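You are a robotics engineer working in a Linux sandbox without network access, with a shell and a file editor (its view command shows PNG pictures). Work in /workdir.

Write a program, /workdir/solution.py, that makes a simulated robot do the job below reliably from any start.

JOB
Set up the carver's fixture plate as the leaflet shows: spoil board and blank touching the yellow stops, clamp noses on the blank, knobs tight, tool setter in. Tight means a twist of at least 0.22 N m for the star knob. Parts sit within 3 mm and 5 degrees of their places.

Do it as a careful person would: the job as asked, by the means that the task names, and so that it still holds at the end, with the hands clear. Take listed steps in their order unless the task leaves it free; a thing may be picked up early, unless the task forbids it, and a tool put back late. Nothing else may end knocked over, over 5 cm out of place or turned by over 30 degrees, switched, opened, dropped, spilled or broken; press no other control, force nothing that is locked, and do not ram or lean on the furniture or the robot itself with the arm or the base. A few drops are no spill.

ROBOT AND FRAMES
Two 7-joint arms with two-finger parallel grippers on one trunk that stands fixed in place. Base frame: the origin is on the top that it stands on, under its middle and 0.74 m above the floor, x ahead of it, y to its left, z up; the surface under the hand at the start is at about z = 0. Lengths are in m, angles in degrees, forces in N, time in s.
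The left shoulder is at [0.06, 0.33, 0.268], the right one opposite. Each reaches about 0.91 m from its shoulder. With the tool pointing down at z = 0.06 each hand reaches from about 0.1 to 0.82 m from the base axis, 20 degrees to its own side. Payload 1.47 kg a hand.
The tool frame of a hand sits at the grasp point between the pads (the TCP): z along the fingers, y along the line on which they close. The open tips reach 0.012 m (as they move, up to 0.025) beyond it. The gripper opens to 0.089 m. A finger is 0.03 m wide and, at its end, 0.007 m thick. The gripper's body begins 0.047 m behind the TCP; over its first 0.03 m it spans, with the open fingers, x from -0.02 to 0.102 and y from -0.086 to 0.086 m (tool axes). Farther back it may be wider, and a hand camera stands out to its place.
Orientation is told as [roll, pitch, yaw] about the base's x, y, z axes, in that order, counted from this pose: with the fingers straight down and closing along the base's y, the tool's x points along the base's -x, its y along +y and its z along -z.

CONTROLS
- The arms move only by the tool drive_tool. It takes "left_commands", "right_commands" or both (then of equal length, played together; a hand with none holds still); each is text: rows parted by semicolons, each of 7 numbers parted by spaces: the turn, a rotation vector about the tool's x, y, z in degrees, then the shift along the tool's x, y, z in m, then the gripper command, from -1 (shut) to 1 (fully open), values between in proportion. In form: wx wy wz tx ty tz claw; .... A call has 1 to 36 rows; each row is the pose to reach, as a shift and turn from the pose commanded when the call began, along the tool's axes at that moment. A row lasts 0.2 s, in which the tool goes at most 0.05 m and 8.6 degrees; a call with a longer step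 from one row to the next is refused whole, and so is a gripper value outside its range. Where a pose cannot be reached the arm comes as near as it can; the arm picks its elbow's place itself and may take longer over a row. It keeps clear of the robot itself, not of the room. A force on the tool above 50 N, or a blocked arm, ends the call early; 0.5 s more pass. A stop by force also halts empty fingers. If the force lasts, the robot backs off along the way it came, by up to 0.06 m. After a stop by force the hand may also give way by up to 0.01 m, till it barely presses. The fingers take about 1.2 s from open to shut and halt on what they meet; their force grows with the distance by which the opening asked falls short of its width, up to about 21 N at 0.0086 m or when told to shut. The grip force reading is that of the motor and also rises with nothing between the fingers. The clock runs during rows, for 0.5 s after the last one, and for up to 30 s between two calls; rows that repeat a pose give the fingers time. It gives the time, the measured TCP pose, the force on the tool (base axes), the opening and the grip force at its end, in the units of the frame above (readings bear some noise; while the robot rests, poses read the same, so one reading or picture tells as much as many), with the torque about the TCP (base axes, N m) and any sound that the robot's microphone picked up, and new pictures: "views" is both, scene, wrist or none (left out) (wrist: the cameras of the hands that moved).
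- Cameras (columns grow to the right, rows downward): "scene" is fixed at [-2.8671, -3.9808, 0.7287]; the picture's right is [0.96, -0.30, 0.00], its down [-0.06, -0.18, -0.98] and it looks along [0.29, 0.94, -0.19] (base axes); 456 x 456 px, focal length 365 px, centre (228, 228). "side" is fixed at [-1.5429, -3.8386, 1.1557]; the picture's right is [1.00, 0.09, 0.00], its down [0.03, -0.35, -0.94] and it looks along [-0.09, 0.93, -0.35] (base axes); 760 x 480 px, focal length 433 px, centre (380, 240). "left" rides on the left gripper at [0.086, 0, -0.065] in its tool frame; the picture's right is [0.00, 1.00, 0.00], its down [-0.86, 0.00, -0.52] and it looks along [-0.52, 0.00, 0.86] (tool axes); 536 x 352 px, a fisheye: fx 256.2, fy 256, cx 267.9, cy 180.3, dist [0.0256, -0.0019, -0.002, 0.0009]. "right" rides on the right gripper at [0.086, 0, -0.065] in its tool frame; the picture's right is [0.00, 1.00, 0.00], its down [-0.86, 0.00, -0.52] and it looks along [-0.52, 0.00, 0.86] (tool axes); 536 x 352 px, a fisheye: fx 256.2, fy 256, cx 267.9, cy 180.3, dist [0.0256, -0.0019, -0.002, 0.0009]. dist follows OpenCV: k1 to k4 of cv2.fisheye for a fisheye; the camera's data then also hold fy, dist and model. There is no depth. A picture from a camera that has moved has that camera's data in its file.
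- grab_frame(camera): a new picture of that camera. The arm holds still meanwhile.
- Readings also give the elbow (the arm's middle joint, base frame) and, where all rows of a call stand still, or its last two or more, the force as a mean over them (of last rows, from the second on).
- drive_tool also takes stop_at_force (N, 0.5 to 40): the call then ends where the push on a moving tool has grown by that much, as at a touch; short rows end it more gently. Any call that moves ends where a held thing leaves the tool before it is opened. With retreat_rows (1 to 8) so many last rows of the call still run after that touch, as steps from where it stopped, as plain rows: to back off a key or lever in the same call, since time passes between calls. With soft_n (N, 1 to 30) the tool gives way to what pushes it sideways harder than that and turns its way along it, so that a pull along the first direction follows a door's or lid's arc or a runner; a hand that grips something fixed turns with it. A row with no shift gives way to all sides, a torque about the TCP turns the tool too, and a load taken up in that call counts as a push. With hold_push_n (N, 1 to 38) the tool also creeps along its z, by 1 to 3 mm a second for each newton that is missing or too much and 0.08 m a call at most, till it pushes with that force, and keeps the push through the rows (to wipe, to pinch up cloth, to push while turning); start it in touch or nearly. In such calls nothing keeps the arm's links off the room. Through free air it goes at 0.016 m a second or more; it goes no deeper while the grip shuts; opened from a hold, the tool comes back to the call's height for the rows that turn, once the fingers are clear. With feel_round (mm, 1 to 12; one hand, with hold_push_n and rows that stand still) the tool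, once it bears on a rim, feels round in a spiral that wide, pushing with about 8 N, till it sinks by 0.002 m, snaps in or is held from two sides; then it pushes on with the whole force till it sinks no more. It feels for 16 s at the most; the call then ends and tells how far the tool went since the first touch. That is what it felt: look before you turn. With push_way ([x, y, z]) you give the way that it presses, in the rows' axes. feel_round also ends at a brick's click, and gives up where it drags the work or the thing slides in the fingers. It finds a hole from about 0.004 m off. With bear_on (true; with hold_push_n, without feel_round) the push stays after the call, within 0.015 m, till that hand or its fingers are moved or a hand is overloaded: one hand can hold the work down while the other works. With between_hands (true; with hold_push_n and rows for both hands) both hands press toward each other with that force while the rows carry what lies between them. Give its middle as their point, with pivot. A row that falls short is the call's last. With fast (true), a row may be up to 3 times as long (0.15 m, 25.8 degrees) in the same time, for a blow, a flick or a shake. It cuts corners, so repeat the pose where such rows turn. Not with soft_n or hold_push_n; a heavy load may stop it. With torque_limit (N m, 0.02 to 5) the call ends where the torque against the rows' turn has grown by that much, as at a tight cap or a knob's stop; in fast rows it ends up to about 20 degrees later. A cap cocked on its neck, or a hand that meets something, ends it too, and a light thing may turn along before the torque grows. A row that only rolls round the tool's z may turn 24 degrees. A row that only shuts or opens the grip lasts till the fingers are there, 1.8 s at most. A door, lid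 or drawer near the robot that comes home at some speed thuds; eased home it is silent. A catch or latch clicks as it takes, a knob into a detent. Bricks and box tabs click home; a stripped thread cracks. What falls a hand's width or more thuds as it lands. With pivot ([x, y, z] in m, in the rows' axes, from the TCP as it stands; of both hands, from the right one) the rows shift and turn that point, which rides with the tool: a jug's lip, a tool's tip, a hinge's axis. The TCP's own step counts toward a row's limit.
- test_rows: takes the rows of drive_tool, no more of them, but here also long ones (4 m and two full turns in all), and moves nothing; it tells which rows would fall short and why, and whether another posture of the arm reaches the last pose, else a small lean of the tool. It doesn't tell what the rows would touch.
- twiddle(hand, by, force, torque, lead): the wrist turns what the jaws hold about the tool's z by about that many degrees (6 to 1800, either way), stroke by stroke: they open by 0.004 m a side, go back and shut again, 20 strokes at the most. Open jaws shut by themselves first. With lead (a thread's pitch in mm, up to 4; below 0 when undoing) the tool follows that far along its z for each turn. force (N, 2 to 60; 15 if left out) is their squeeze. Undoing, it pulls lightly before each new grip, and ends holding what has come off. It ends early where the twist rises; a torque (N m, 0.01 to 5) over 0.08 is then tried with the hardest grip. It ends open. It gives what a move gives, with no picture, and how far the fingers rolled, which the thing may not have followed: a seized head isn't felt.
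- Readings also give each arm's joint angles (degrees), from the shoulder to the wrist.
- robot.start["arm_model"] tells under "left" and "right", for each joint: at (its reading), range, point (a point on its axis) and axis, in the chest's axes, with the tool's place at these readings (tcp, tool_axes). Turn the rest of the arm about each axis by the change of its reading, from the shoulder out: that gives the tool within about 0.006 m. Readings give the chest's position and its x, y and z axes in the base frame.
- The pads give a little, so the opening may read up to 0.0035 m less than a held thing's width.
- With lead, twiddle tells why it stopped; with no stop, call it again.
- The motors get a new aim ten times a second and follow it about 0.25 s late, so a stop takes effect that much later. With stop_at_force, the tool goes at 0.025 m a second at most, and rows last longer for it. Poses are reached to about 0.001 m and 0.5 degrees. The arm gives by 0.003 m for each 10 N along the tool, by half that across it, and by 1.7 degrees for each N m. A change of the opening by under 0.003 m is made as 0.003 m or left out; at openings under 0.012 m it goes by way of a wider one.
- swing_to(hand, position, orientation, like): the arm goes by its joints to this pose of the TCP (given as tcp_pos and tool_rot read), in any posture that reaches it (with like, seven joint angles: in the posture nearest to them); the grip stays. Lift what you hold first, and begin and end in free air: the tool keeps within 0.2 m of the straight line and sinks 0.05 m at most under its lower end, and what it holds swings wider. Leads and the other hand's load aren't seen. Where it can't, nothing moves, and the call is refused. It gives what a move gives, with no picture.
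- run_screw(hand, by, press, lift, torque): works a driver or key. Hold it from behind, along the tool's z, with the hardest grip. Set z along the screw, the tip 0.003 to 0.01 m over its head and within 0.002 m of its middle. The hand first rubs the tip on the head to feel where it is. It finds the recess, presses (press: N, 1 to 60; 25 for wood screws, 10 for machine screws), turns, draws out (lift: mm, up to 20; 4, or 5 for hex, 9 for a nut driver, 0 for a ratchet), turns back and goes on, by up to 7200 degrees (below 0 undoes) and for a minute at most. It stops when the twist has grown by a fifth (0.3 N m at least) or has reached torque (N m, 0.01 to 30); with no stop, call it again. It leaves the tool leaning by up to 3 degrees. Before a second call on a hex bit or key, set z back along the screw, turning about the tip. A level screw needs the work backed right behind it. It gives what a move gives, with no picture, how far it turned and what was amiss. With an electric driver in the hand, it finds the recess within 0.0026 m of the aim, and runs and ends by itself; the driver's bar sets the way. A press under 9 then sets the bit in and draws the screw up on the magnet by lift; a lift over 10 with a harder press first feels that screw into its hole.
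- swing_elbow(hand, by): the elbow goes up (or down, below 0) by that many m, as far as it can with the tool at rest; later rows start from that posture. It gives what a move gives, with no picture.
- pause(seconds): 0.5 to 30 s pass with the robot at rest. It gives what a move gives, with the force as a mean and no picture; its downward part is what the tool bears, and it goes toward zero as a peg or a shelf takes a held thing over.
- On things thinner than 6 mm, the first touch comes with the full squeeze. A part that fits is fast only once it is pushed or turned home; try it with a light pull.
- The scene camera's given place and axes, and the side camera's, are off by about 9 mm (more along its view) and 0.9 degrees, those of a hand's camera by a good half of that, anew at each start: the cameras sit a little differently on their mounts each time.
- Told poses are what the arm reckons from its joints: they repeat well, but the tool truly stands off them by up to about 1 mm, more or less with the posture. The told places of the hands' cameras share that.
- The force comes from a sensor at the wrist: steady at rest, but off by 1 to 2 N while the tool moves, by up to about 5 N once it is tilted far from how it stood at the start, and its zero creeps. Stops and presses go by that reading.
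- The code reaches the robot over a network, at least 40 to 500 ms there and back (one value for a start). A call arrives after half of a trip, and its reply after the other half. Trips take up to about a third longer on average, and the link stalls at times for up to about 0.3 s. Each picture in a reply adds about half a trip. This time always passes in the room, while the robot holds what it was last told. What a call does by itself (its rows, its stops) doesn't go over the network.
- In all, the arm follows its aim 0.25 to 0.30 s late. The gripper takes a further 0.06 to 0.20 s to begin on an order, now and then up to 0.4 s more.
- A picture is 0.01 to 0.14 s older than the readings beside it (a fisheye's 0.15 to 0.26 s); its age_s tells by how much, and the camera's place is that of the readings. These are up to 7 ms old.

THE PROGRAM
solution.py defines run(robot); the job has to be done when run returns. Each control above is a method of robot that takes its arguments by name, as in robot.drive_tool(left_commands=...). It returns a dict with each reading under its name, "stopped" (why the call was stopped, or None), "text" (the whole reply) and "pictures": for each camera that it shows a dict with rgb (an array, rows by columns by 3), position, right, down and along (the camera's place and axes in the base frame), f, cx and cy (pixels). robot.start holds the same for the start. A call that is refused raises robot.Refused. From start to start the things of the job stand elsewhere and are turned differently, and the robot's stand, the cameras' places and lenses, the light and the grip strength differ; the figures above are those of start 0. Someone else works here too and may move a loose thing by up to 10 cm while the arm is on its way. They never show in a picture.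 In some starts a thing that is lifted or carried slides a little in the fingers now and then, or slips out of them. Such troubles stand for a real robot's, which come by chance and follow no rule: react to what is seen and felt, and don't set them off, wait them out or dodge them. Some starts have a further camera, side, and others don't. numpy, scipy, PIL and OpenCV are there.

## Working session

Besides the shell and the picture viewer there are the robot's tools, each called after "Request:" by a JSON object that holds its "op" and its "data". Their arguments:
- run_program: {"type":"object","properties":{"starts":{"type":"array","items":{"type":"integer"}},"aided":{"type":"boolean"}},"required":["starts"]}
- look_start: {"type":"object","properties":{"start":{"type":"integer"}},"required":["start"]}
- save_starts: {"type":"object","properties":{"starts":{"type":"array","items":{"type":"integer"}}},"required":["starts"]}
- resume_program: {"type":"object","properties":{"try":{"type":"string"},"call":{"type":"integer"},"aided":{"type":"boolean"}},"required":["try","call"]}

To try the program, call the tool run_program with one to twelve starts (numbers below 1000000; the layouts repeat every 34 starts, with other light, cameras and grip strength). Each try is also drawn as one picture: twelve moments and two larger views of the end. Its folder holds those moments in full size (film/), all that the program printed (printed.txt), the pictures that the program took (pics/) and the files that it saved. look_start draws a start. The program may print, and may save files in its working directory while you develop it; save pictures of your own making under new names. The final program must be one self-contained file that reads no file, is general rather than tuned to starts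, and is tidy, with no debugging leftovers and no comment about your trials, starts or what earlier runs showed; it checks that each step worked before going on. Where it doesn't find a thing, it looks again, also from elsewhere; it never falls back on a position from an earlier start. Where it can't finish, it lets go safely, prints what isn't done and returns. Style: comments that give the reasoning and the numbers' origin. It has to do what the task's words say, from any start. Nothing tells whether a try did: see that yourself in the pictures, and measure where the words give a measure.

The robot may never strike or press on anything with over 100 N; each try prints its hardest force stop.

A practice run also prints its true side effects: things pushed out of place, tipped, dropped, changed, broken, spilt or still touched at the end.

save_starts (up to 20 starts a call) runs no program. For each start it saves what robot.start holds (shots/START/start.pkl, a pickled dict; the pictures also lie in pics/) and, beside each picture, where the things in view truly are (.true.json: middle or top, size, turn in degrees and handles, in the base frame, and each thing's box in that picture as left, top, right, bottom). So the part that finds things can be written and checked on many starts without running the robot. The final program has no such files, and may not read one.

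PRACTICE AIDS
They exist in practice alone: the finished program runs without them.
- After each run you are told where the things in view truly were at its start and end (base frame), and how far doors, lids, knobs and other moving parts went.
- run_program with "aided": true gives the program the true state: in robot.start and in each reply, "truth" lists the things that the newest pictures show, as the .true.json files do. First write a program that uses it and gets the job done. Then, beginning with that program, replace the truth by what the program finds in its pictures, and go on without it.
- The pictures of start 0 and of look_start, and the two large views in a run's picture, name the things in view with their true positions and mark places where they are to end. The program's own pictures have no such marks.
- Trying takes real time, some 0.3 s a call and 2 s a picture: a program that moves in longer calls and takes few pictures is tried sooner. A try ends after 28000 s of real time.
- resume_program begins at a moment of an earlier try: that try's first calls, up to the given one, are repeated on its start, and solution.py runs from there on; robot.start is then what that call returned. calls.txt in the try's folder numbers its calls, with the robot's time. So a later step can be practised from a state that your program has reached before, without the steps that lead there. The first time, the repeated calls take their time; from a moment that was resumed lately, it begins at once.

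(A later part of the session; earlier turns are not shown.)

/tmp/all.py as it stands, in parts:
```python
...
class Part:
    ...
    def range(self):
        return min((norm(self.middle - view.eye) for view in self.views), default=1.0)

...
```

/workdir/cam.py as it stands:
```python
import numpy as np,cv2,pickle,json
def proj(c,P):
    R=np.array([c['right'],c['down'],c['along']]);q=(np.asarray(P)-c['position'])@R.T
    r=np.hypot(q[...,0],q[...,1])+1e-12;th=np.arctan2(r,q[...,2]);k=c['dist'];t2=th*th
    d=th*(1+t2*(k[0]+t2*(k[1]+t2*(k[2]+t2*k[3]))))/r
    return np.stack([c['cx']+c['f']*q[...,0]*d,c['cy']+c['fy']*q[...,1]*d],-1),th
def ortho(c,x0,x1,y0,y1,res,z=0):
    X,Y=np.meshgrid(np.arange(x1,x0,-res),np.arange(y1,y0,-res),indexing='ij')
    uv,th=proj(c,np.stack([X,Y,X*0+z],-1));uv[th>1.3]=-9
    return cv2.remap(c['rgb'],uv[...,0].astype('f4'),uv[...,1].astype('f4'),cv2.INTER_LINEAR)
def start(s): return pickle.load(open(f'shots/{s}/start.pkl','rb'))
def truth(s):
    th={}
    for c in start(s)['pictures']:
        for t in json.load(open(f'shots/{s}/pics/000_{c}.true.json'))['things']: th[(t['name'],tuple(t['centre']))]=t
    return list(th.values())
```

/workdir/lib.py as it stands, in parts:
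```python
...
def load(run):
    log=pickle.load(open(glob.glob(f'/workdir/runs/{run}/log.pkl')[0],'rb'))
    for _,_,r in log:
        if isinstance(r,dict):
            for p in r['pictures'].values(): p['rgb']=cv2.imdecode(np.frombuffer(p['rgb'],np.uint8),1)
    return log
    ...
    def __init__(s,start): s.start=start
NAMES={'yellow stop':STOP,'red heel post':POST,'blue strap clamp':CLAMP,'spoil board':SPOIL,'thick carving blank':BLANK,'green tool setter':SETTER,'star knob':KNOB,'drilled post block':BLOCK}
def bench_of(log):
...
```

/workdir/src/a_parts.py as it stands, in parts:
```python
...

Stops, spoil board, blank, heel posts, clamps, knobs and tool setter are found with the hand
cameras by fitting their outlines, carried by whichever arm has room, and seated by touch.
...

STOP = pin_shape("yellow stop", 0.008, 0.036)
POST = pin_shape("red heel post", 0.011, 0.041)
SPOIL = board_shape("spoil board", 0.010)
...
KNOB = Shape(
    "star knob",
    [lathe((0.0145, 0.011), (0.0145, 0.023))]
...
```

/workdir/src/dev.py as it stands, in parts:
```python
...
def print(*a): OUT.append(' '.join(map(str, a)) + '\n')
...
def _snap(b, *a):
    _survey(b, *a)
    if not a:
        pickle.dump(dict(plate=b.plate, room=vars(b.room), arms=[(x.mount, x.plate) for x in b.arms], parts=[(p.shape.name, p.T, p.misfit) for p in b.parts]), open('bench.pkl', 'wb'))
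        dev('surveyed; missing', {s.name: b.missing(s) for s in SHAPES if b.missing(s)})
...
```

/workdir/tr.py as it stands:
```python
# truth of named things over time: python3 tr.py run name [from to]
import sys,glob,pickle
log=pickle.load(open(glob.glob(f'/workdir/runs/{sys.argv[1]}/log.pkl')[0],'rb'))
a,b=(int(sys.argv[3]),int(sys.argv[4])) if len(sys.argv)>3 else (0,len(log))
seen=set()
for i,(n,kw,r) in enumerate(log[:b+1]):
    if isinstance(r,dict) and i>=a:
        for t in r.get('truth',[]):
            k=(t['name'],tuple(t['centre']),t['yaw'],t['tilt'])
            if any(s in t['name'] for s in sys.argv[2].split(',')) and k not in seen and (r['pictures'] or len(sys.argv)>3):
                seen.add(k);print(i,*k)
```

```bash
cd /workdir && cat > fin.py <<'EOF'
# last known truth of fitted parts relative to nominal: python3 fin.py runs...
import sys,glob,pickle,numpy as np
NOM={'yellow stop':[(0,.0982),(.0362,.05),(.0362,-.05)],'red heel post':[(.088,0),(-.088,.048),(-.088,-.048)],'blue strap clamp':[(.059,0),(-.059,.048),(-.059,-.048)],'star knob':[(.05,0),(-.05,.048),(-.05,-.048)],'spoil board':[(0,0)],'thick carving blank':[(0,0)],'green tool setter':[(.07,-.108)]}
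for pat in sys.argv[1:]:
  for f in sorted(glob.glob(f'/workdir/runs/{pat}/log.pkl')):
    log=pickle.load(open(f,'rb'));P=pickle.load(open(f.replace('log.pkl','bench.pkl'),'rb'))['plate'][:2,3];last={}
    for i,(n,kw,r) in enumerate(log):
        for t in (r.get('truth',[]) if isinstance(r,dict) else []):
            for k,xy in enumerate(NOM.get(t['name'],[])):
                if np.hypot(*(np.array(t['centre'][:2])-P-xy))<.012 and t['centre'][2]<.08:last[t['name'],k]=t
    K=[last[k]['centre'][:2]-np.array(NOM[k[0]][k[1]]) for k in last if 'knob' in k[0] or 'setter' in k[0] or 'post' in k[0]]
    if not K:continue
    P=np.mean(K,0);out=f.split('/')[-2].ljust(12)
    for (nm,k),t in sorted(last.items(),key=lambda x:(list(NOM).index(x[0][0]),x[0][1])):
        d=(np.array(t['centre'][:2])-P-NOM[nm][k])*1000
        if nm[0] in 'yr':out+=f" {nm[0]}{t['tilt']}"
        elif 'bo' in nm or 'blank' in nm or 'clamp' in nm:out+=f" {nm.split()[-1][:3]}({d[0]:.1f},{d[1]:.1f},{abs(t['yaw'])-90:.0f}{'' if not t['tilt'] else ' t%d'%t['tilt']})"
        else:out+=f" {nm.split()[-1][0]}{t['centre'][2]*1000:.0f}{'' if not t['tilt'] else 't%d'%t['tilt']}"
    print(out)
EOF
python3 fin.py '013*' '014*' '016*'
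```

```text
013_start13  y1 y1 y2 r0 r0 r0 cla(0.7,0.0,0) boa(0.7,1.0,0) bla(0.7,1.0,0)
013_start4   y1 y1 y1 r0 r0 r0 cla(0.1,0.0,-1) cla(1.1,-0.0,0) cla(0.1,0.0,0) k67 k67 k67 boa(1.1,1.0,0) bla(1.1,1.0,0) s26
014_start1   y0 y0 y1 r0 r0 r0 cla(1.1,1.0,0) cla(0.1,0.0,0) cla(0.1,1.0,0) k67 k67 k67 boa(1.1,0.0,0) bla(1.1,0.0,0) s26
014_start5   y0 y1 y0 r0 r0 r0 cla(0.0,-0.1,0) cla(1.0,-0.1,0) cla(-1.0,-0.1,0) k67 k67 k67 boa(1.0,0.9,0) bla(1.0,0.9,0) s26
014_start6   y1 y1 y1 r0 r0 r0 cla(1.0,1.0,0) cla(1.0,0.0,0) cla(1.0,0.0,0) k67 k67 k67 boa(1.0,1.0,0) bla(1.0,1.0,0) s26
014_start7   y1 y1 y0 r0 r0 r0 cla(1.0,0.9,0) cla(0.0,-0.1,0) cla(0.0,-0.1,-1) k67 k67 k67 boa(1.0,0.9,0) bla(1.0,0.9,0) s26
014_start8   y1 y1 y0 r0 r0 r0 cla(0.0,0.9,0) cla(0.0,-1.1,0) cla(0.0,-0.1,1) k67 k67 k67 boa(1.0,0.9,0) bla(1.0,0.9,0) s26
014_start9   y0 y2 y0 r0 r0 boa(1.0,1.0,0) bla(1.0,1.0,0)
016_start0   y0 y3 y0 r0 r0 r0 cla(-1.1,-0.3,-1) cla(-1.1,-0.3,0) cla(-0.1,-0.3,0) k67 k67 k67 boa(0.9,0.7,0) bla(0.9,0.7,0) s26
016_start13  y0 y6 y1 r0 r0 r0 cla(0.7,-1.0,0) cla(0.7,1.0,0) cla(-0.3,-1.0,0) k67 k67 k67 boa(0.7,0.0,0) bla(0.7,0.0,-1) s26
016_start24  y0 y6 y3 r0 r0 r0 cla(-0.1,-0.1,0) cla(-0.1,-0.1,0) cla(-0.1,-0.1,0) k67 k67 k67 boa(0.9,-0.1,0) bla(0.9,-1.1,0) s26
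016_start27  y0 y1 y1 r0 r0 r0 cla(0.0,1.0,0) cla(1.0,0.0,0) cla(0.0,1.0,0) k67 k67 k67 boa(1.0,1.0,0 t180) bla(1.0,1.0,0) s26
016_start3   y0 y3 y1 r0 r0 r0 cla(-1.0,1.0,0) cla(1.0,0.0,0) cla(1.0,1.0,0) k67 k67 k67 boa(1.0,1.0,0) bla(1.0,1.0,0) s26
016_start9   y1 y2 y0 r0 r0 r0 cla(0.0,1.1,0) cla(1.0,0.1,0) cla(0.0,-0.9,0) k67 k67 k67 boa(1.0,1.1,0) bla(1.0,1.1,0) s26
```

```bash
cd /workdir && python3 tr.py 016_start27 spoil 0 270; python3 - <<'EOF'
import cam
for s in range(34):
    print(s,[(t['name'][:9],t['tilt']) for t in cam.truth(s) if t['tilt']],end='; ')
EOF
```

```text
0 spoil board (0.067, 0.197, 0.005) 2.0 0
218 spoil board (0.068, 0.196, 0.005) 2.0 0
220 spoil board (0.068, 0.196, 0.02) 2.0 0
221 spoil board (0.068, 0.196, 0.11) 3.0 0
223 spoil board (-0.137, 0.275, 0.189) -33.0 28
225 spoil board (-0.151, 0.244, 0.465) -59.0 58
226 spoil board (-0.236, 0.444, 0.302) -53.0 72
229 spoil board (-0.204, 0.477, 0.334) -125.0 60
230 spoil board (-0.173, 0.545, 0.226) -88.0 79
232 spoil board (-0.082, 0.359, 0.394) -64.0 67
234 spoil board (0.217, 0.43, 0.399) -163.0 63
235 spoil board (0.38, 0.458, 0.108) 150.0 4
236 spoil board (0.38, 0.458, 0.109) 150.0 3
237 spoil board (0.38, 0.458, 0.119) 150.0 3
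238 spoil board (0.471, 0.46, 0.239) 97.0 51
239 spoil board (0.546, 0.446, 0.329) 33.0 64
240 spoil board (0.5, 0.438, 0.198) -37.0 88
241 spoil board (0.501, 0.438, 0.198) -37.0 88
243 spoil board (0.501, 0.438, 0.099) -37.0 88
244 spoil board (0.501, 0.438, 0.09) -36.0 88
245 spoil board (0.503, 0.437, 0.09) -30.0 90
247 spoil board (0.526, 0.31, 0.005) 95.0 180
257 spoil board (0.525, 0.31, 0.005) 94.0 180
259 spoil board (0.525, 0.31, 0.02) 94.0 180
260 spoil board (0.524, 0.31, 0.11) 94.0 180
261 spoil board (0.487, 0.177, 0.254) 32.0 180
262 spoil board (0.281, -0.004, 0.108) -90.0 178
264 spoil board (0.281, -0.005, 0.111) -90.0 180
267 spoil board (0.281, -0.006, 0.029) -90.0 179
268 spoil board (0.281, -0.005, 0.023) -90.0 180
0 [('yellow st', 90), ('red heel ', 90)]; 1 [('yellow st', 90)]; 2 [('yellow st', 90)]; 3 []; 4 []; 5 []; 6 []; 7 []; 8 [('red heel ', 90)]; 9 []; 10 []; 11 []; 12 [('red heel ', 90)]; 13 []; 14 [('red heel ', 90)]; 15 []; 16 [('red heel ', 90)]; 17 []; 18 [('red heel ', 90)]; 19 []; 20 []; 21 [('yellow st', 90)]; 22 []; 23 [('red heel ', 19)]; 24 [('red heel ', 90)]; 25 [('red heel ', 90)]; 26 [('red heel ', 19), ('red heel ', 90)]; 27 [('yellow st', 90)]; 28 [('red heel ', 19)]; 29 []; 30 [('red heel ', 90)]; 31 [('red heel ', 90)]; 32 [('red heel ', 90), ('red heel ', 90)]; 33 [('yellow st', 90)]; 
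```

```bash
cd /workdir && wc -l src/* && cat src/c_motion.py
```

```text
   278 src/a_parts.py
   519 src/b_vision.py
   432 src/c_motion.py
   279 src/d_bench.py
    49 src/dev.py
   175 src/e_plans.py
   404 src/f_job.py
  2136 total
# --------------------------------------------------------------------------------------- moving

# Apart from the leaflet, the highest thing is a knob set on its stud's tip, at 0.086 m.
CLUTTER = 0.09
HOVER = CLUTTER + 0.015
# Air to leave round the arm's links, which settle up to 0.01 m off the planned posture, and round
# the hand and the robot's own parts, whose places are known better. On its way it takes more.
AIR, CLOSE_AIR, WAY_AIR = 0.016, 0.006, 0.028
# swing_to wants this much more than drive_tool toward the mast and the other arm.
SWING_AIR = 0.01
# The robot's own guard zones have their margin built in; rows may still land 1 mm off.
GUARD_AIR = 0.002
# Joint travel left unused: elbow and wrist never pass through straight, where the arm's way is
# hard to foresee, and near the last joint's limit drive_tool would swing the elbow out instead.
JOINT_RESERVE = np.radians([(8, 8), (8, 8), (8, 8), (35, 6), (6, 6), (103, 35), (22, 22)])
# An idle arm waits folded high over its own shoulder, where the other can pass under it.
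REST = np.radians([0, -30, 0, 70, 0, 125, 0])
# A joint's weight in the length of a way: the first ones move the most.
JOINT_WEIGHTS = np.array([1, 1, 0.8, 0.8, 0.5, 0.5, 0.3])
# The right arm's links as balls, sized from the other hand's pictures; the left is its mirror image.
# Each is (joint that carries it, x, y, z from the shoulder with all joints at zero, radius).
LINK_BALLS = np.array([
    (0, 0, 0, 0, 0.066), (1, 0, 0.073, 0, 0.062), (1, 0, 0.073, 0.06, 0.06), (1, 0, 0.071, 0.113, 0.06),
    (1, 0, 0, 0.13, 0.057), (2, 0, 0, 0.19, 0.056), (2, 0.005, 0.012, 0.255, 0.057), (2, 0.052, 0.035, 0.293, 0.057),
    (3, 0.052, -0.02, 0.293, 0.056), (3, 0.052, -0.075, 0.293, 0.059), (3, 0.014, -0.075, 0.335, 0.058),
    (3, -0.025, -0.063, 0.375, 0.058), (3, -0.025, 0, 0.385, 0.056), (3, -0.025, 0, 0.44, 0.056),
    (4, -0.025, 0, 0.49, 0.055), (4, -0.025, -0.035, 0.54, 0.048), (4, -0.025, -0.054, 0.59, 0.047),
    (4, -0.025, -0.048, 0.637, 0.052), (5, -0.025, 0.016, 0.636, 0.054), (5, -0.065, 0, 0.636, 0.052),
    (6, -0.101, 0, 0.64, 0.056), (6, -0.101, 0, 0.707, 0.052)])


def hand_balls(opening):
    """The gripper and its camera as (x, y, z, radius) in the tool frame."""
    w, tip = opening / 2, tip_reach(opening)
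    pairs = [(0, w + 0.005, tip - 0.014, 0.019), (0, w + 0.012, tip - 0.046, 0.022),
             (0, min(w + 0.022, 0.06), tip - 0.08, 0.03), (0.003, 0.028, -0.075, 0.037), (0, 0.022, -0.122, 0.045)]
    single = [(-0.04, 0, -0.1, 0.03), (0.058, 0, -0.107, 0.026), (0.092, 0, -0.081, 0.029)]
    return np.array(pairs + [(x, -y, z, r) for x, y, z, r in pairs] + single)


def ball_gap(points, balls):
    """How far each point lies outside the nearest of some balls."""
    return (cdist(points.reshape(-1, 3), balls[:, :3]) - balls[:, 3]).min(1).reshape(points.shape[:-1])


def apply_each(poses, points):
    return (poses[..., :3, :3] @ points[..., None])[..., 0] + poses[..., :3, 3]


def carry(tools, points):
    """Points of the tool frame in the base frame, for each of many tool poses."""
    return points @ tools[:, :3, :3].transpose(0, 2, 1) + tools[:, None, :3, 3]


class Room:
    """What the arms keep clear of. The bench stands in a corner, with walls left and ahead.

    Until they are seen, the walls count as close and the leaflet as standing anywhere.
    """

    def __init__(self):
        self.left, self.front = 0.48, 0.66
        self.leaflet = None

    @property
    def floor(self):
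        return LEAFLET_BODY[:, 2].max() + 0.01 if self.leaflet is None else CLUTTER

    def gap(self, points):
        # The bench is 1.2 m wide; on the next one, nothing tall stands within 0.22 m of it.
        gaps = [self.left - points[..., 1], self.front - points[..., 0], points[..., 1] - self.left + 1.42]
        if self.leaflet is not None:
            local = apply(inv(self.leaflet), points)
            gaps.append((local @ LEAFLET_FACES[:, :3].T + LEAFLET_FACES[:, 3]).max(-1))
        return np.min(gaps, 0)


class Chain:
    """An arm's kinematics, for many postures (radians) at once."""

    def __init__(self, start, side):
        model = start["arm_model"][side]
        chest = pose(Rotation.from_matrix(np.transpose(start["chest axes"])).as_matrix(), start["chest position"])
        self.told = np.radians(model["at"])
        self.limits = np.radians(model["range"]) + JOINT_RESERVE * (1, -1)
        self.points = apply(chest, model["point"])
        self.axes = unit(np.array(model["axis"]) @ chest[:3, :3].T)
        self.tool = chest @ pose(Rotation.from_matrix(np.transpose(model["tool_axes"])).as_matrix(), model["tcp"])
        self.shoulder = self.points[0]
        self.column = COLUMN + (*self.shoulder[:2], 0, 0)
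        self.handed = np.sign(self.axes[0, 2])
        self.carriers = LINK_BALLS[:, 0].astype(int)
        upright = self.shoulder + LINK_BALLS[:, 1:4] * (1, self.handed, 1)
        self.middles = apply_each(inv(self.moves(np.zeros((1, 7)))[0, self.carriers]), upright)

    def moves(self, q):
        """How each link has moved from the posture for which the model was told."""
        K = np.cross(np.eye(3), self.axes[:, None])
        change = (q - self.told)[..., None, None]
        moves = np.tile(np.eye(4), (len(q), 7, 1, 1))
        moves[..., :3, :3] += np.sin(change) * K + (1 - np.cos(change)) * (K @ K)
        moves[..., :3, 3] = self.points - apply_each(moves, self.points)
        for joint in range(1, 7):
            moves[:, joint] = moves[:, joint - 1] @ moves[:, joint]
        return moves

    def forward(self, q):
        """The tool poses, and a point on and the direction of each joint's axis."""
        moves = self.moves(q)
        points = apply_each(moves, self.points)
        return moves[:, 6] @ self.tool, points, apply_each(moves, self.points + self.axes) - points

    def solve(self, targets, q):
        """The postures nearest to q that reach the targets, as drive_tool picks them, and which do."""
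        q, todo = q.copy(), np.arange(len(q))
        for _ in range(25):
            tools, points, axes = self.forward(q[todo])
            turns = Rotation.from_matrix(targets[todo, :3, :3] @ tools[:, :3, :3].transpose(0, 2, 1)).as_rotvec()
            error = np.hstack([targets[todo, :3, 3] - tools[:, :3, 3], 0.3 * turns])
            J = np.concatenate([np.cross(axes, tools[:, None, :3, 3] - points), 0.3 * axes], 2)
            step = (J @ np.linalg.solve(J.transpose(0, 2, 1) @ J + 2e-4 * np.eye(6), error[..., None]))[..., 0]
            q[todo] += step / np.maximum(1, abs(step).max(1, keepdims=True) / 0.35)
            todo = todo[abs(error).max(1) > 2e-4]
            if not len(todo):
                break
        return q, ~np.isin(np.arange(len(q)), todo)

    def postures(self, targets):
        """All postures for each target, with the number of the target that each one reaches.

        With the last joint given, the wrist's place is known; that fixes the elbow's bend, and the
        rest follows in closed form, twice for the wrist and twice again for the shoulder.
        """
        def about(axis, angles):
            return Rotation.from_rotvec(np.outer(angles, axis)).as_matrix()

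        def seen_from(R, v):
            return (v[..., None, :] @ R)[:, 0]

        (tool,), (points,), _ = self.forward(np.zeros((1, 7)))
        upper, fore, hand = np.diff([points[1], points[3], points[5], tool[:3, 3]], axis=0)
        choices = itertools.product(range(len(targets)), np.linspace(*self.limits[6], 42)[1:-1], (1, -1))
        which, q7, branch = np.array(list(choices)).T
        which, twist = which.astype(int), self.handed * Z
        R6 = targets[which, :3, :3] @ tool[:3, :3].T @ about(twist, -q7)
        wrist = targets[which, :3, 3] - R6 @ hand - self.shoulder
        bend = ((wrist ** 2).sum(1) - upper @ upper - fore @ fore) / (2 * norm(upper) * norm(fore))
        q4 = np.radians(angle(upper, fore)) + np.arccos(np.clip(bend, -1, 1))
        in4, in6 = seen_from(about(Y, q4), upper) + fore, seen_from(R6, wrist)
        lean = in4[:, 2] / np.hypot(in6[:, 0], in6[:, 2])
        q6 = np.arctan2(-in6[:, 0], in6[:, 2]) + branch * np.arccos(np.clip(lean, -1, 1))
        R5 = R6 @ about(Y, -q6)
        in5 = seen_from(R5, wrist) * np.sign(in4[:, :1])
        q5 = self.handed * np.arctan2(-in5[:, 1], in5[:, 0])
        R3 = R5 @ about(twist, -q5) @ about(Y, -q4)
        q1, q3 = self.handed * np.arctan2([R3[:, 1, 2], R3[:, 2, 1]], [R3[:, 0, 2], -R3[:, 2, 0]])
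        q = np.c_[q1, np.arccos(np.clip(R3[:, 2, 2], -1, 1)), q3, q4, q5, q6, q7]
        q = np.vstack([q, q * (1, -1, 1, 1, 1, 1, 1) + (np.pi, 0, np.pi, 0, 0, 0, 0)])
        q = (q + np.pi) % (2 * np.pi) - np.pi
        keep = np.tile((abs(bend) < 1) & (abs(lean) < 1), 2) & self.allows(q)
        return q[keep], np.tile(which, 2)[keep]

    def guard_gap(self, points):
        """How far points lie outside the zone round this arm's column that the robot keeps its hands out of.

        By test_rows it is 0.068 m in radius, and set forward by 17 mm at the foot and 7 mm higher up.
        """
        x, y, z = np.moveaxis(points - self.shoulder * (1, 1, 0), -1, 0)
        return np.hypot(x - np.where(z < 0.095, 0.017, 0.007), y) - 0.068 + np.maximum(z - 0.19, 0)

    def allows(self, q):
        return ((q > self.limits[:, 0]) & (q < self.limits[:, 1])).all(1)

    def balls(self, q, hand):
        """The tool poses, and the middles and radii of the links' balls followed by the hand's."""
        moves = self.moves(q)
        tools = moves[:, 6] @ self.tool
        middles = np.concatenate([apply_each(moves[:, self.carriers], self.middles), carry(tools, hand[:, :3])], 1)
        return tools, middles, np.r_[LINK_BALLS[:, 4], hand[:, 3]]


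class Arm:
    """One arm with its hand and camera. load: the held part's corners in the tool frame."""

    def __init__(self, robot, side, room):
        self.robot, self.side, self.room = robot, side, room
        self.chain = Chain(robot.start, side)
        self.other = None
        self.mount, self.plate = CAMERA_MOUNT, None
        self.tint = bench_tint(np.asarray(robot.start["pictures"][side]["rgb"]))
        self.aim, self.load = FULL_OPENING, NO_LOAD
        self.tried, self.shunned = self.chain.told, []
        self.dice = np.random.default_rng(0)
        self.read(robot.start)

    def read(self, reply):
        rotation = Rotation.from_euler("xyz", reply[self.side + "_tool_rot"], degrees=True).as_matrix()
        self.T = pose(rotation, reply[self.side + "_tcp_pos"]) @ TOOL_DOWN
        self.q = np.radians(reply[self.side + "_joint angles"])
        self.opening = reply[self.side + "_opening"]
        self.force = np.array(reply[self.side + "_force"])
        self.reply = reply

    def call(self, control, **arguments):
        """Use one of the robot's controls; tells why it was stopped, if it was."""
        try:
            self.read(getattr(self.robot, control)(**arguments))
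        except self.robot.Refused as refusal:
            raise Trouble(f"{control} was refused: {refusal}") from None
        return self.reply["stopped"]

    def rows(self, poses):
        """Rows count from the measured pose, so the servo's steady error cancels out."""
        steps = [inv(self.T) @ T for T in poses]
        rows = [(*Rotation.from_matrix(step[:3, :3]).as_rotvec(degrees=True), *step[:3, 3], 2 * self.aim / FULL_OPENING - 1)
                for step in steps]
        return {self.side + "_commands": "; ".join(" ".join(f"{value:.5f}" for value in row) for row in rows)}

    def can_drive(self, poses):
        return "fall short" not in self.robot.test_rows(**self.rows(poses))["text"]

    def drive(self, poses, views="none", **options):
        """Go through poses, one a row."""
        for first in range(0, len(poses), 36):
            stopped = self.call("drive_tool", **self.rows(poses[first:first + 36]), views=views, **options)
            if stopped:
                return stopped
        return None

    def move(self, target, step=0.04, start=None, **options):
        """Go straight to a pose; start: where the line begins, if the tool stands a little off it."""
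        return self.drive(line(self.T if start is None else start, target, step), **options)

    def set_opening(self, opening):
        self.aim = float(np.clip(opening, 0, FULL_OPENING))
        self.drive([self.T] * 2)

    def picture(self):
        """Two still rows first, because a picture is up to 0.26 s older than the readings."""
        self.drive([self.T] * 2, views="wrist")
        if self.side not in self.reply["pictures"]:
            self.call("grab_frame", camera=self.side)
        return self.view()

    def view(self):
        view = View(self.reply["pictures"][self.side], self.side, self.T, self.mount, self.tint)
        view.clear &= ~view.cover([apply(self.T, box(*size)) for size in hand_boxes(self.opening)[:9]], 2)
        return view

    def clearance(self, q, opening, load, other_q, aloft=True):
        """The least air round the arm in each posture; aloft: also under the hand and its load."""
        hand = hand_balls(opening)
        if len(load):
            # Five balls along the load's longest extent.
            middle = load.mean(0)
            along = np.linalg.svd(load - middle, full_matrices=False)[2][0]
            reach = (load - middle) @ along
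            girth = norm(load - middle - np.outer(reach, along), axis=1).max()
            spots = middle + np.outer(np.linspace(-1, 1, 5) * max(abs(reach).max() - girth / 2, 0), along)
            hand = np.vstack([hand, np.c_[spots, np.full(5, girth)]])
        tools, middles, radii = self.chain.balls(q, hand)
        _, theirs, their_radii = self.other.chain.balls(other_q[None], hand_balls(FULL_OPENING))
        robot = np.vstack([MAST, self.other.chain.column, np.c_[theirs[0], their_radii]])
        # Links can meet only if three or more joints lie between them.
        carriers = np.r_[self.chain.carriers, np.full(len(hand), 7)]
        near, far = np.nonzero(carriers[:, None] + 3 <= carriers)
        apart = [ball_gap(middles, robot) - radii - SWING_AIR * aloft,
                 (ball_gap(middles, self.chain.column) - radii)[:, carriers > 2],
                 norm(middles[:, near] - middles[:, far], axis=2) - radii[near] - radii[far]]
        shell = carry(tools, np.vstack([hand_shell(round(opening, 2)), load]))
        gaps = [gap + AIR - CLOSE_AIR for gap in (*apart, self.room.gap(shell))]
        gaps += [arm.chain.guard_gap(shell[:, :len(shell[0]) - len(load)]) + AIR - GUARD_AIR for arm in (self, self.other)]
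        gaps += [(self.room.gap(middles) - radii)[:, (carriers > 0) & (carriers < 7)],
                 (middles[..., 2] - radii - self.room.floor + WAY_AIR)[:, (carriers > 1) & (carriers < 6)]]
        if aloft:
            gaps.append(shell[..., 2] - self.room.floor + WAY_AIR)
        return np.min([gap.reshape(len(q), -1).min(1) for gap in gaps], 0)

    def reach(self, tools, opening, load=NO_LOAD):
        """For each tool pose, the best posture to come straight down on it from, and its cost.

        The cost is infinite where there is none. The other arm is taken to be at rest.
        """
        tools = np.array(tools)
        best, costs = np.zeros((len(tools), 7)), np.full(len(tools), np.inf)
        lifts = np.maximum(HOVER - carry(tools, np.vstack([hand_corners(opening), load]))[..., 2].min(1), 0)
        q, which = self.chain.postures(tools)
        # Prefer a plain posture near the present one, not stretched, with the last joint well in range.
        cost = (0.12 * norm((q - self.q) * JOINT_WEIGHTS, axis=1) + 0.25 * abs(q[:, 2]) + 0.25 * abs(q[:, 4])
                + 0.4 * ramp(abs(q[:, 6]), 2.0, 2.7) + 0.5 * ramp(q[:, 3], 0.9, 0.5))
        # Each target's postures are tried from the cheapest on, four at a time.
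        order = np.lexsort((cost, which))
        rank = np.arange(len(q)) - np.searchsorted(which[order], which[order])
        for batch in range(12):
            trying = order[(rank // 4 == batch) & (cost[order] < costs[which[order]])]
            posture, air = q[trying], np.full(len(trying), np.inf)
            for share in (0, 0.5, 1):
                if len(trying):
                    raised = tools[which[trying]]
                    raised[:, 2, 3] += share * lifts[which[trying]]
                    posture, reached = self.chain.solve(raised, posture)
                    air = np.minimum(air, self.clearance(posture, opening, load, REST, aloft=share == 1))
                    keep = reached & self.chain.allows(posture) & (air > AIR)
                    trying, posture, air = trying[keep], posture[keep], air[keep]
            totals = cost[trying] + 0.6 * ramp(air, WAY_AIR, AIR)
            for shunned in self.shunned:
                totals += ramp(norm(posture - shunned, axis=1), 0.5, 0.2)
            for n, above, total in zip(which[trying], posture, totals):
                if total < costs[n]:
                    best[n], costs[n] = above, total
        return best, costs

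    def route(self, goal):
        """Postures that lead to the goal by straight joint moves, from a lazily checked road map."""
        def air(q):
            return self.clearance(q, self.opening, self.load, self.other.q)

        def tilt(q):
            return np.degrees(np.arccos(np.clip(-self.chain.forward(q)[0][:, 2, 2], -1, 1)))

        def free(q):
            """Near the ends, which may be tight, less air has to do."""
            needed = (at_ends - 0.003 + 0.025 * cdist(q * JOINT_WEIGHTS, nodes[:2] * JOINT_WEIGHTS)).min(1)
            return (air(q) > np.minimum(needed, WAY_AIR)) & (tilt(q) < most_tilt)

        nodes, verdicts = np.array([self.q, goal]), {}
        # swing_to keeps to the posture asked for only while the tool points more or less down.
        at_ends, most_tilt = air(nodes), max(45, tilt(nodes).max() + 5)
        for spread in (None, 0, 0.25, 0.5, 0.9):
            if spread is not None:
                q = np.linspace(self.q, goal, 7).repeat(8, 0) + self.dice.normal(0, spread, (56, 7))
                raised = self.chain.forward(q)[0]
                raised[:, 2, 3] += np.tile(np.linspace(0.02, 0.23, 8), 7)
                raised[:, :3, :3] = Rotation.from_rotvec(np.cross(Z, raised[:, :3, 2])).as_matrix() @ raised[:, :3, :3]
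                q = self.chain.solve(raised, q)[0]
                nodes = np.vstack([nodes, q[self.chain.allows(q) & free(q)]])
            # Every further leg costs a halt; a length of zero means that there is no leg.
            lengths = cdist(nodes * JOINT_WEIGHTS, nodes * JOINT_WEIGHTS) + 0.3
            for _ in range(120):
                for leg in [leg for leg, fine in verdicts.items() if not fine]:
                    lengths[leg] = 0
                before = dijkstra(lengths, indices=0, return_predecessors=True)[1]
                way = [1]
                while way[0] > 0:
                    way.insert(0, before[way[0]])
                if way[0] < 0:
                    break
                for a, b in zip(way, way[1:]):
                    if (a, b) not in verdicts:
                        steps = 3 + int(norm((nodes[a] - nodes[b]) * JOINT_WEIGHTS) / 0.04)
                        verdicts[a, b] = free(np.linspace(nodes[a], nodes[b], steps)).all()
                if all(verdicts[leg] for leg in zip(way, way[1:])):
                    return nodes[way[1:]]
        raise Trouble(f"the {self.side} arm finds no free way")

    def rise(self):
        """Go straight up until the hand and its load are above everything on the bench.

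        If the robot's guard holds it down, it first backs out the way the fingers point.
        """
        for back in (0, 0.008, 0.016, 0.016):
            short = HOVER - apply(self.T, np.vstack([hand_corners(self.opening), self.load]))[:, 2].min()
            if short < 0.008:
                return None
            start = self.T @ shift(-back * Z)
            stopped = self.drive([start] * bool(back) + line(start, shift(short * Z) @ start, 0.025))
            if stopped:
                return stopped
        return "it cannot rise"

    def swing(self, q):
        """swing_to moves all joints evenly unless the tool strays 0.2 m or sinks 0.05 m; then halve."""
        tools = self.chain.forward(np.linspace(self.q, q, 15))[0]
        path = tools[:, :3, 3]
        if norm(path - np.linspace(path[0], path[-1], 15), axis=1).max() > 0.15 or path[:, 2].min() < path[[0, -1], 2].min() - 0.035:
            return self.swing((self.q + q) / 2) or self.swing(q)
        angles = Rotation.from_matrix((tools[-1] @ TOOL_DOWN)[:3, :3]).as_euler("xyz", degrees=True)
        try:
            return self.call("swing_to", hand=self.side, position=path[-1].tolist(), orientation=angles.tolist(),
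                             like=np.degrees(q).tolist())
        except Trouble:
            # drive_tool can follow the same way, if the postures that it will pick are free too.
            rows = [T for a, b in zip(tools, tools[1:]) for T in line(a, b, 0.03)]
            postures = np.vstack(list(itertools.accumulate(rows, lambda q, T: self.chain.solve(T[None], q)[0], initial=self.q[None])))
            air = self.clearance(postures, self.opening, self.load, self.other.q)
            if air.min() < min(air[0] - 0.003, AIR) or not self.chain.allows(postures[-1:]):
                raise
            return self.drive(rows)

    def travel(self, goal):
        """Go to a posture above the bench's clutter."""
        self.tried = goal
        stopped = self.rise()
        if not stopped and abs(goal - self.q).max() > 0.01:
            for q in self.route(goal):
                stopped = stopped or self.swing(q)
        if stopped:
            raise Trouble(f"the {self.side} arm was stopped on its way: {stopped}")

    def retire(self):
        if abs(self.q - REST).max() > 0.15:
            self.travel(REST)


def line(start, end, step):
    """Poses from start to end, at most step and 7 degrees apart."""
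    count = int(max(norm(end[:3, 3] - start[:3, 3]) / step, np.degrees(norm(rotation_between(start, end))) / 7)) + 1
    return [blend(start, end, (n + 1) / count) for n in range(count)]


class Relief:
    """The heights of things on the bench on a 1 mm grid, widened by each of several margins."""
    CORNER = np.array([-0.15, -0.85])
    MARGINS = (1, 2, 3, 5, 8, 12)

    def __init__(self, bodies):
        # Heights are stored in half millimetres.
        self.height = np.zeros((1700, 1000), np.uint8)
        for corners in sorted(bodies, key=lambda corners: corners[:, 2].max()):
            rim = cv2.convexHull(np.round((corners[:, :2] - self.CORNER) * 8000).astype(np.int32))
            cv2.fillConvexPoly(self.height, rim, min(round(corners[:, 2].max() * 2000), 255), shift=3)
        self.widened = np.stack([cv2.dilate(self.height, disc(margin)) for margin in self.MARGINS], 2)

    def cells(self, points):
        cells = np.clip(np.round((points[..., :2] - self.CORNER) * 1000).astype(int), 0, (999, 1699))
        return cells[..., 1], cells[..., 0]

    def margin(self, points):
        """The widest margin (m) with which points can come straight down to where they are."""
        points = points[points[:, 2] < CLUTTER + 0.005]
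        fits = (self.widened[self.cells(points)] / 2000 + 0.0008 < points[:, 2:]).all(0)
        return max(np.compress(fits, self.MARGINS), default=0) / 1000
```

```bash
cd /workdir && cat src/e_plans.py
```

```text
# -------------------------------------------------------------------------------- planning grasps

# The tool's tilt about its closing axis. Past these limits the camera (below zero) or the
# gripper's back comes within 15 mm of the bench; they differ by 90, enough to stand a pin up.
TILTS = (-60, -45, -30, -15, 15, 30, 45, 60)
LEAST_TILT, MOST_TILT = -33, 63
PAD = np.array(list(itertools.product(np.linspace(-PAD_HALF_WIDTH, PAD_HALF_WIDTH, 33), [0], np.linspace(-0.036, 0, 37))))

Grasp = collections.namedtuple("Grasp", "tool held width")
Way = collections.namedtuple("Way", "cost arm tool opening posture")


def workable(tool):
    """Whether the fingers close about level and the hand leans no more than it may."""
    tilt = np.degrees(np.arctan2(tool[2, 0], -tool[2, 2]))
    return abs(tool[2, 1]) < 0.43 and LEAST_TILT < tilt < MOST_TILT


def grasps(shape, T, tilts, cramped=False):
    """The ways to pinch a part in a pose, tilted from whichever of its own axes points down the most.

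    cramped: also far from its middle, and with the pads' leading edge only just past the point held.
    """
    pinches = [pinch for pinch in shape.pinches if cramped or abs(pinch[2][0]) < 0.025]
    if shape.spin < 180 and abs(T[2, 2]) < 0.99:
        T = T @ turn(Z, np.degrees(np.arctan2(T[2, 1], T[2, 0])))
    floor = apply(T, shape.corners)[:, 2].min()
    spins = range(0, 180, shape.spin) if abs(T[2, 2]) > 0.85 else [0]
    for spin, (axis, width, point, depth), sign, tilt in itertools.product(spins, pinches, (1, -1), tilts):
        frame = T @ turn(Z, spin)
        down = min((side * other for other in (X, Y, Z) if other @ axis == 0 for side in (1, -1)),
                   key=lambda direction: frame[2, :3] @ direction)
        across = np.cross(sign * axis, down)
        hand = pose(np.c_[across, sign * axis, down]) @ turn(Y, tilt)
        if not workable(frame @ hand):
            continue
        # The pads' lowest corner stays 1.5 mm above the floor; the point to hold lies midway across them.
        pad = apply(hand, PAD + tip_reach(width) * Z)
        lowest, room = (pad @ down).max(), apply(frame, point)[2] - floor - 0.0015
        for lead in [side * across for side in (1, -1) if side * tilt >= 0] if cramped else [0 * across]:
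            leading = pad[pad @ lead > (pad @ lead).max() - 0.0002]
            level = lowest - np.clip(max(depth, lowest - (leading @ down).max()), 0.0005, max(room, 0.0005))
            section = pad[abs(pad @ down - level) < 0.001]
            spot = section.mean(0)
            spot += lead * max(((section - spot) @ lead).max() - max(0.006, 0.35 * width), 0)
            hand[:3, 3] = point - spot - (level - spot @ down) * down
            inside, body = apply(inv(hand), shape.skin)[:, None], hand_boxes(width)[8:]
            if not ((inside > body[:, 0] - 0.005) & (inside < body[:, 1] + 0.005)).all(2).any():
                yield Grasp(frame @ hand, inv(hand), width)


def ways(arms, tools, widths, relief, slacks, load=NO_LOAD):
    """For each tool pose, the ways in which arms can come down on it with the fingers apart.

    The cost rises as the room beside the fingers, or the slack between them and the part, shrinks.
    """
    roomy = collections.defaultdict(dict)
    for n, (tool, width) in enumerate(zip(tools, widths)):
        options = []
        for slack in slacks if workable(tool) else ():
            opening = round(width + 2 * slack, 4)
            margin = relief.margin(apply(tool, hand_skin(width, opening)))
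            if margin:
                options.append((0.0015 / margin + 0.002 / max(slack, 0.001) + 0.012 * angle(tool[:3, 2], -Z), opening))
        if options:
            roomy[min(options)[1]][n] = min(options)[0]
    found = [[] for _ in tools]
    for arm, (opening, costs) in itertools.product(arms, roomy.items()):
        for n, posture, more in zip(costs, *arm.reach([tools[n] for n in costs], opening, load)):
            if np.isfinite(more):
                found[n].append(Way(costs[n] + more, arm, tools[n], opening, posture))
    return found


def plan_delivery(arm, shape, grasp, goals, relief, square=False):
    """The best way to set a grasped part down in one of the goal poses, or None.

    square: the tool's axis has to be the part's, as for turning a knob.
    """
    if square and (angle(grasp.held[:3, 2], -Z) > 4 or norm(grasp.held[:2, 3]) > 0.0025):
        return None
    tools = [goal @ inv(grasp.held) for goal in goals]
    found = ways([arm], tools, [grasp.width] * len(tools), relief, [0.004], apply(grasp.held, shape.corners))
    return min(itertools.chain(*found), key=lambda way: way.cost, default=None)


def plan_move(bench, part, goals, square=False, anyhow=False):
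    """The cheapest (way to pick, grasp) from which the part can go to one of the goals, or None.

    A plumb hand is preferred to a tilted one; anyhow: failing both, a cramped grasp will do.
    """
    relief = bench.relief(without=part)
    deliveries = {}
    for tilts, cramped in [((0,), False), (TILTS, False)] + [((0, *TILTS), True)] * anyhow:
        options = list(grasps(part.shape, part.T, tilts, cramped))
        found = ways(bench.arms, [grasp.tool for grasp in options], [grasp.width for grasp in options],
                     relief, (0.008, 0.005, 0.003))
        picks = [(way.cost + 0.25 * (way.arm is not bench.arm) + 5 * abs(inv(grasp.held)[0, 3]), way, grasp)
                 for grasp, some in zip(options, found) for way in some]
        best = (np.inf, None)
        for cost, way, grasp in sorted(picks, key=lambda pick: pick[0]):
            if cost + 0.8 > best[0]:
                break
            # Grasps that differ only by the part's symmetry are delivered alike.
            key = (way.arm, *grasp.held[:3, 2 * (part.shape.spin < 180):].round(4).flat)
            if key not in deliveries:
                deliveries[key] = plan_delivery(way.arm, part.shape, grasp, goals, relief, square)
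            if deliveries[key] is not None and cost + deliveries[key].cost < best[0]:
                best = (cost + deliveries[key].cost, (way, grasp))
        if best[1]:
            return best[1]
    return None


def lying(shape):
    return [ON_END] if shape is CLAMP else [ON_END, inv(ON_END)]


def bare(bench, relief, points):
    """How far points lie from everything that stands on the bench, and from its borders."""
    things = cv2.distanceTransform((relief.height == 0).astype(np.uint8), cv2.DIST_L2, 5)[relief.cells(points)] / 1000
    return np.min([things, bench.room.gap(points), ball_gap(points, bench.uprights), points[..., 0] - 0.03], 0)


def lay_bys(bench, part, turns, level=0):
    """Poses for a part on bare spots of the bench; one that lies is turned so that a hand can stand it up."""
    shape, relief = part.shape, bench.relief(without=part)
    spots = np.array(list(itertools.product(np.arange(0.14, 0.62, 0.02), bench.plate[1, 3] + np.arange(-0.5, 0.51, 0.02), [0.03])))
    # The hand needs 0.05 m more room beside tall things than the part does.
    tall = np.minimum(bench.room.gap(spots), ball_gap(spots, bench.uprights))
    room = np.min([bare(bench, relief, spots), tall - 0.05, np.full(len(spots), shape.radius + 0.07)], 0)
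    handy = np.max([ramp(abs(norm(spots[:, :2] - arm.chain.shoulder[:2], axis=1) - 0.42), 0.2, 0.1) for arm in bench.arms], 0)
    # Not where it lies now, since something made that place awkward.
    away = norm(spots[:, :2] - part.middle[:2], axis=1)
    scores = np.where((room > 0.04) & (handy > 0) & (away > 0.05), room + 0.05 * handy - 0.04 * away, 0)
    poses = []
    for _ in range(6):
        spot = spots[scores.argmax()]
        scores[norm(spots - spot, axis=1) < 0.12] = 0
        poses += [shape.resting(turn(Z, yaw) @ turned, spot, level) for turned in turns for yaw in range(0, 360, 30)]
    poses = list(itertools.compress(poses, bare(bench, relief, carry(np.array(poses), shape.skin)).min(1) > 0.018))
    onward = [(n, grasp) for n, T in enumerate(poses) if abs(T[2, 2]) < 0.3
              for grasp in grasps(shape, T, (-30, 60)) if workable(inv(grasp.held))]
    found = ways(bench.arms, [grasp.tool for _, grasp in onward], [grasp.width for _, grasp in onward], relief, [0.008])
    return [poses[n] for n in sorted({n for (n, _), some in zip(onward, found) if some})] or poses


def pushers(point, direction):
    """The two tool poses in which the fingers' edges face a direction and their tips' corner is at a point."""
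    yaw = np.degrees(np.arctan2(direction[1], direction[0]))
    return [tool_pose(point - PAD_HALF_WIDTH * direction + tip_reach(0) * Z, yaw + flip) for flip in (0, 180)]


def plan_shove(bench, part):
    """For a flat part with no room for a finger beside it: (way, move) that pushes it lengthwise into the open.

    The fingers stand apart, so that their two edges keep it from turning.
    """
    others, everything = bench.relief(without=part), bench.relief()
    length, width, _ = np.ptp(part.shape.corners, axis=0)
    opening = round(width / 4, 3)
    for distance, sign in itertools.product((0.03, 0.06, 0.09, 0.12), (1, -1)):
        direction = unit(sign * part.T[:3, 0] * (1, 1, 0))
        path = [shift(share * distance * direction) for share in np.linspace(0, 1, 7)]
        swept = np.vstack([apply(move @ part.T, part.shape.skin) for move in path])
        tools = [path[-1] @ grasp.tool for grasp in grasps(part.shape, part.T, (0,))]
        # It may graze what it lies beside, but must come no closer to anything.
        if (bare(bench, others, swept).min() < min(bare(bench, others, swept[:len(part.shape.skin)]).min() - 0.001, 0.005)
                or others.height[others.cells(swept)].any() or not any(ways(bench.arms, tools, [width] * len(tools), others, [0.005]))):
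            continue
        tools = pushers(part.T[:3, 3] - (length / 2 + 0.006) * direction + 0.002 * Z, direction)
        for way in sorted(itertools.chain(*ways(bench.arms, tools, [opening] * 2, everything, [0])), key=lambda way: way.cost):
            if all(ways([way.arm], [move @ way.tool for move in path], [opening] * len(path), others, [0])):
                return way, (distance + 0.006) * direction
    return None
```

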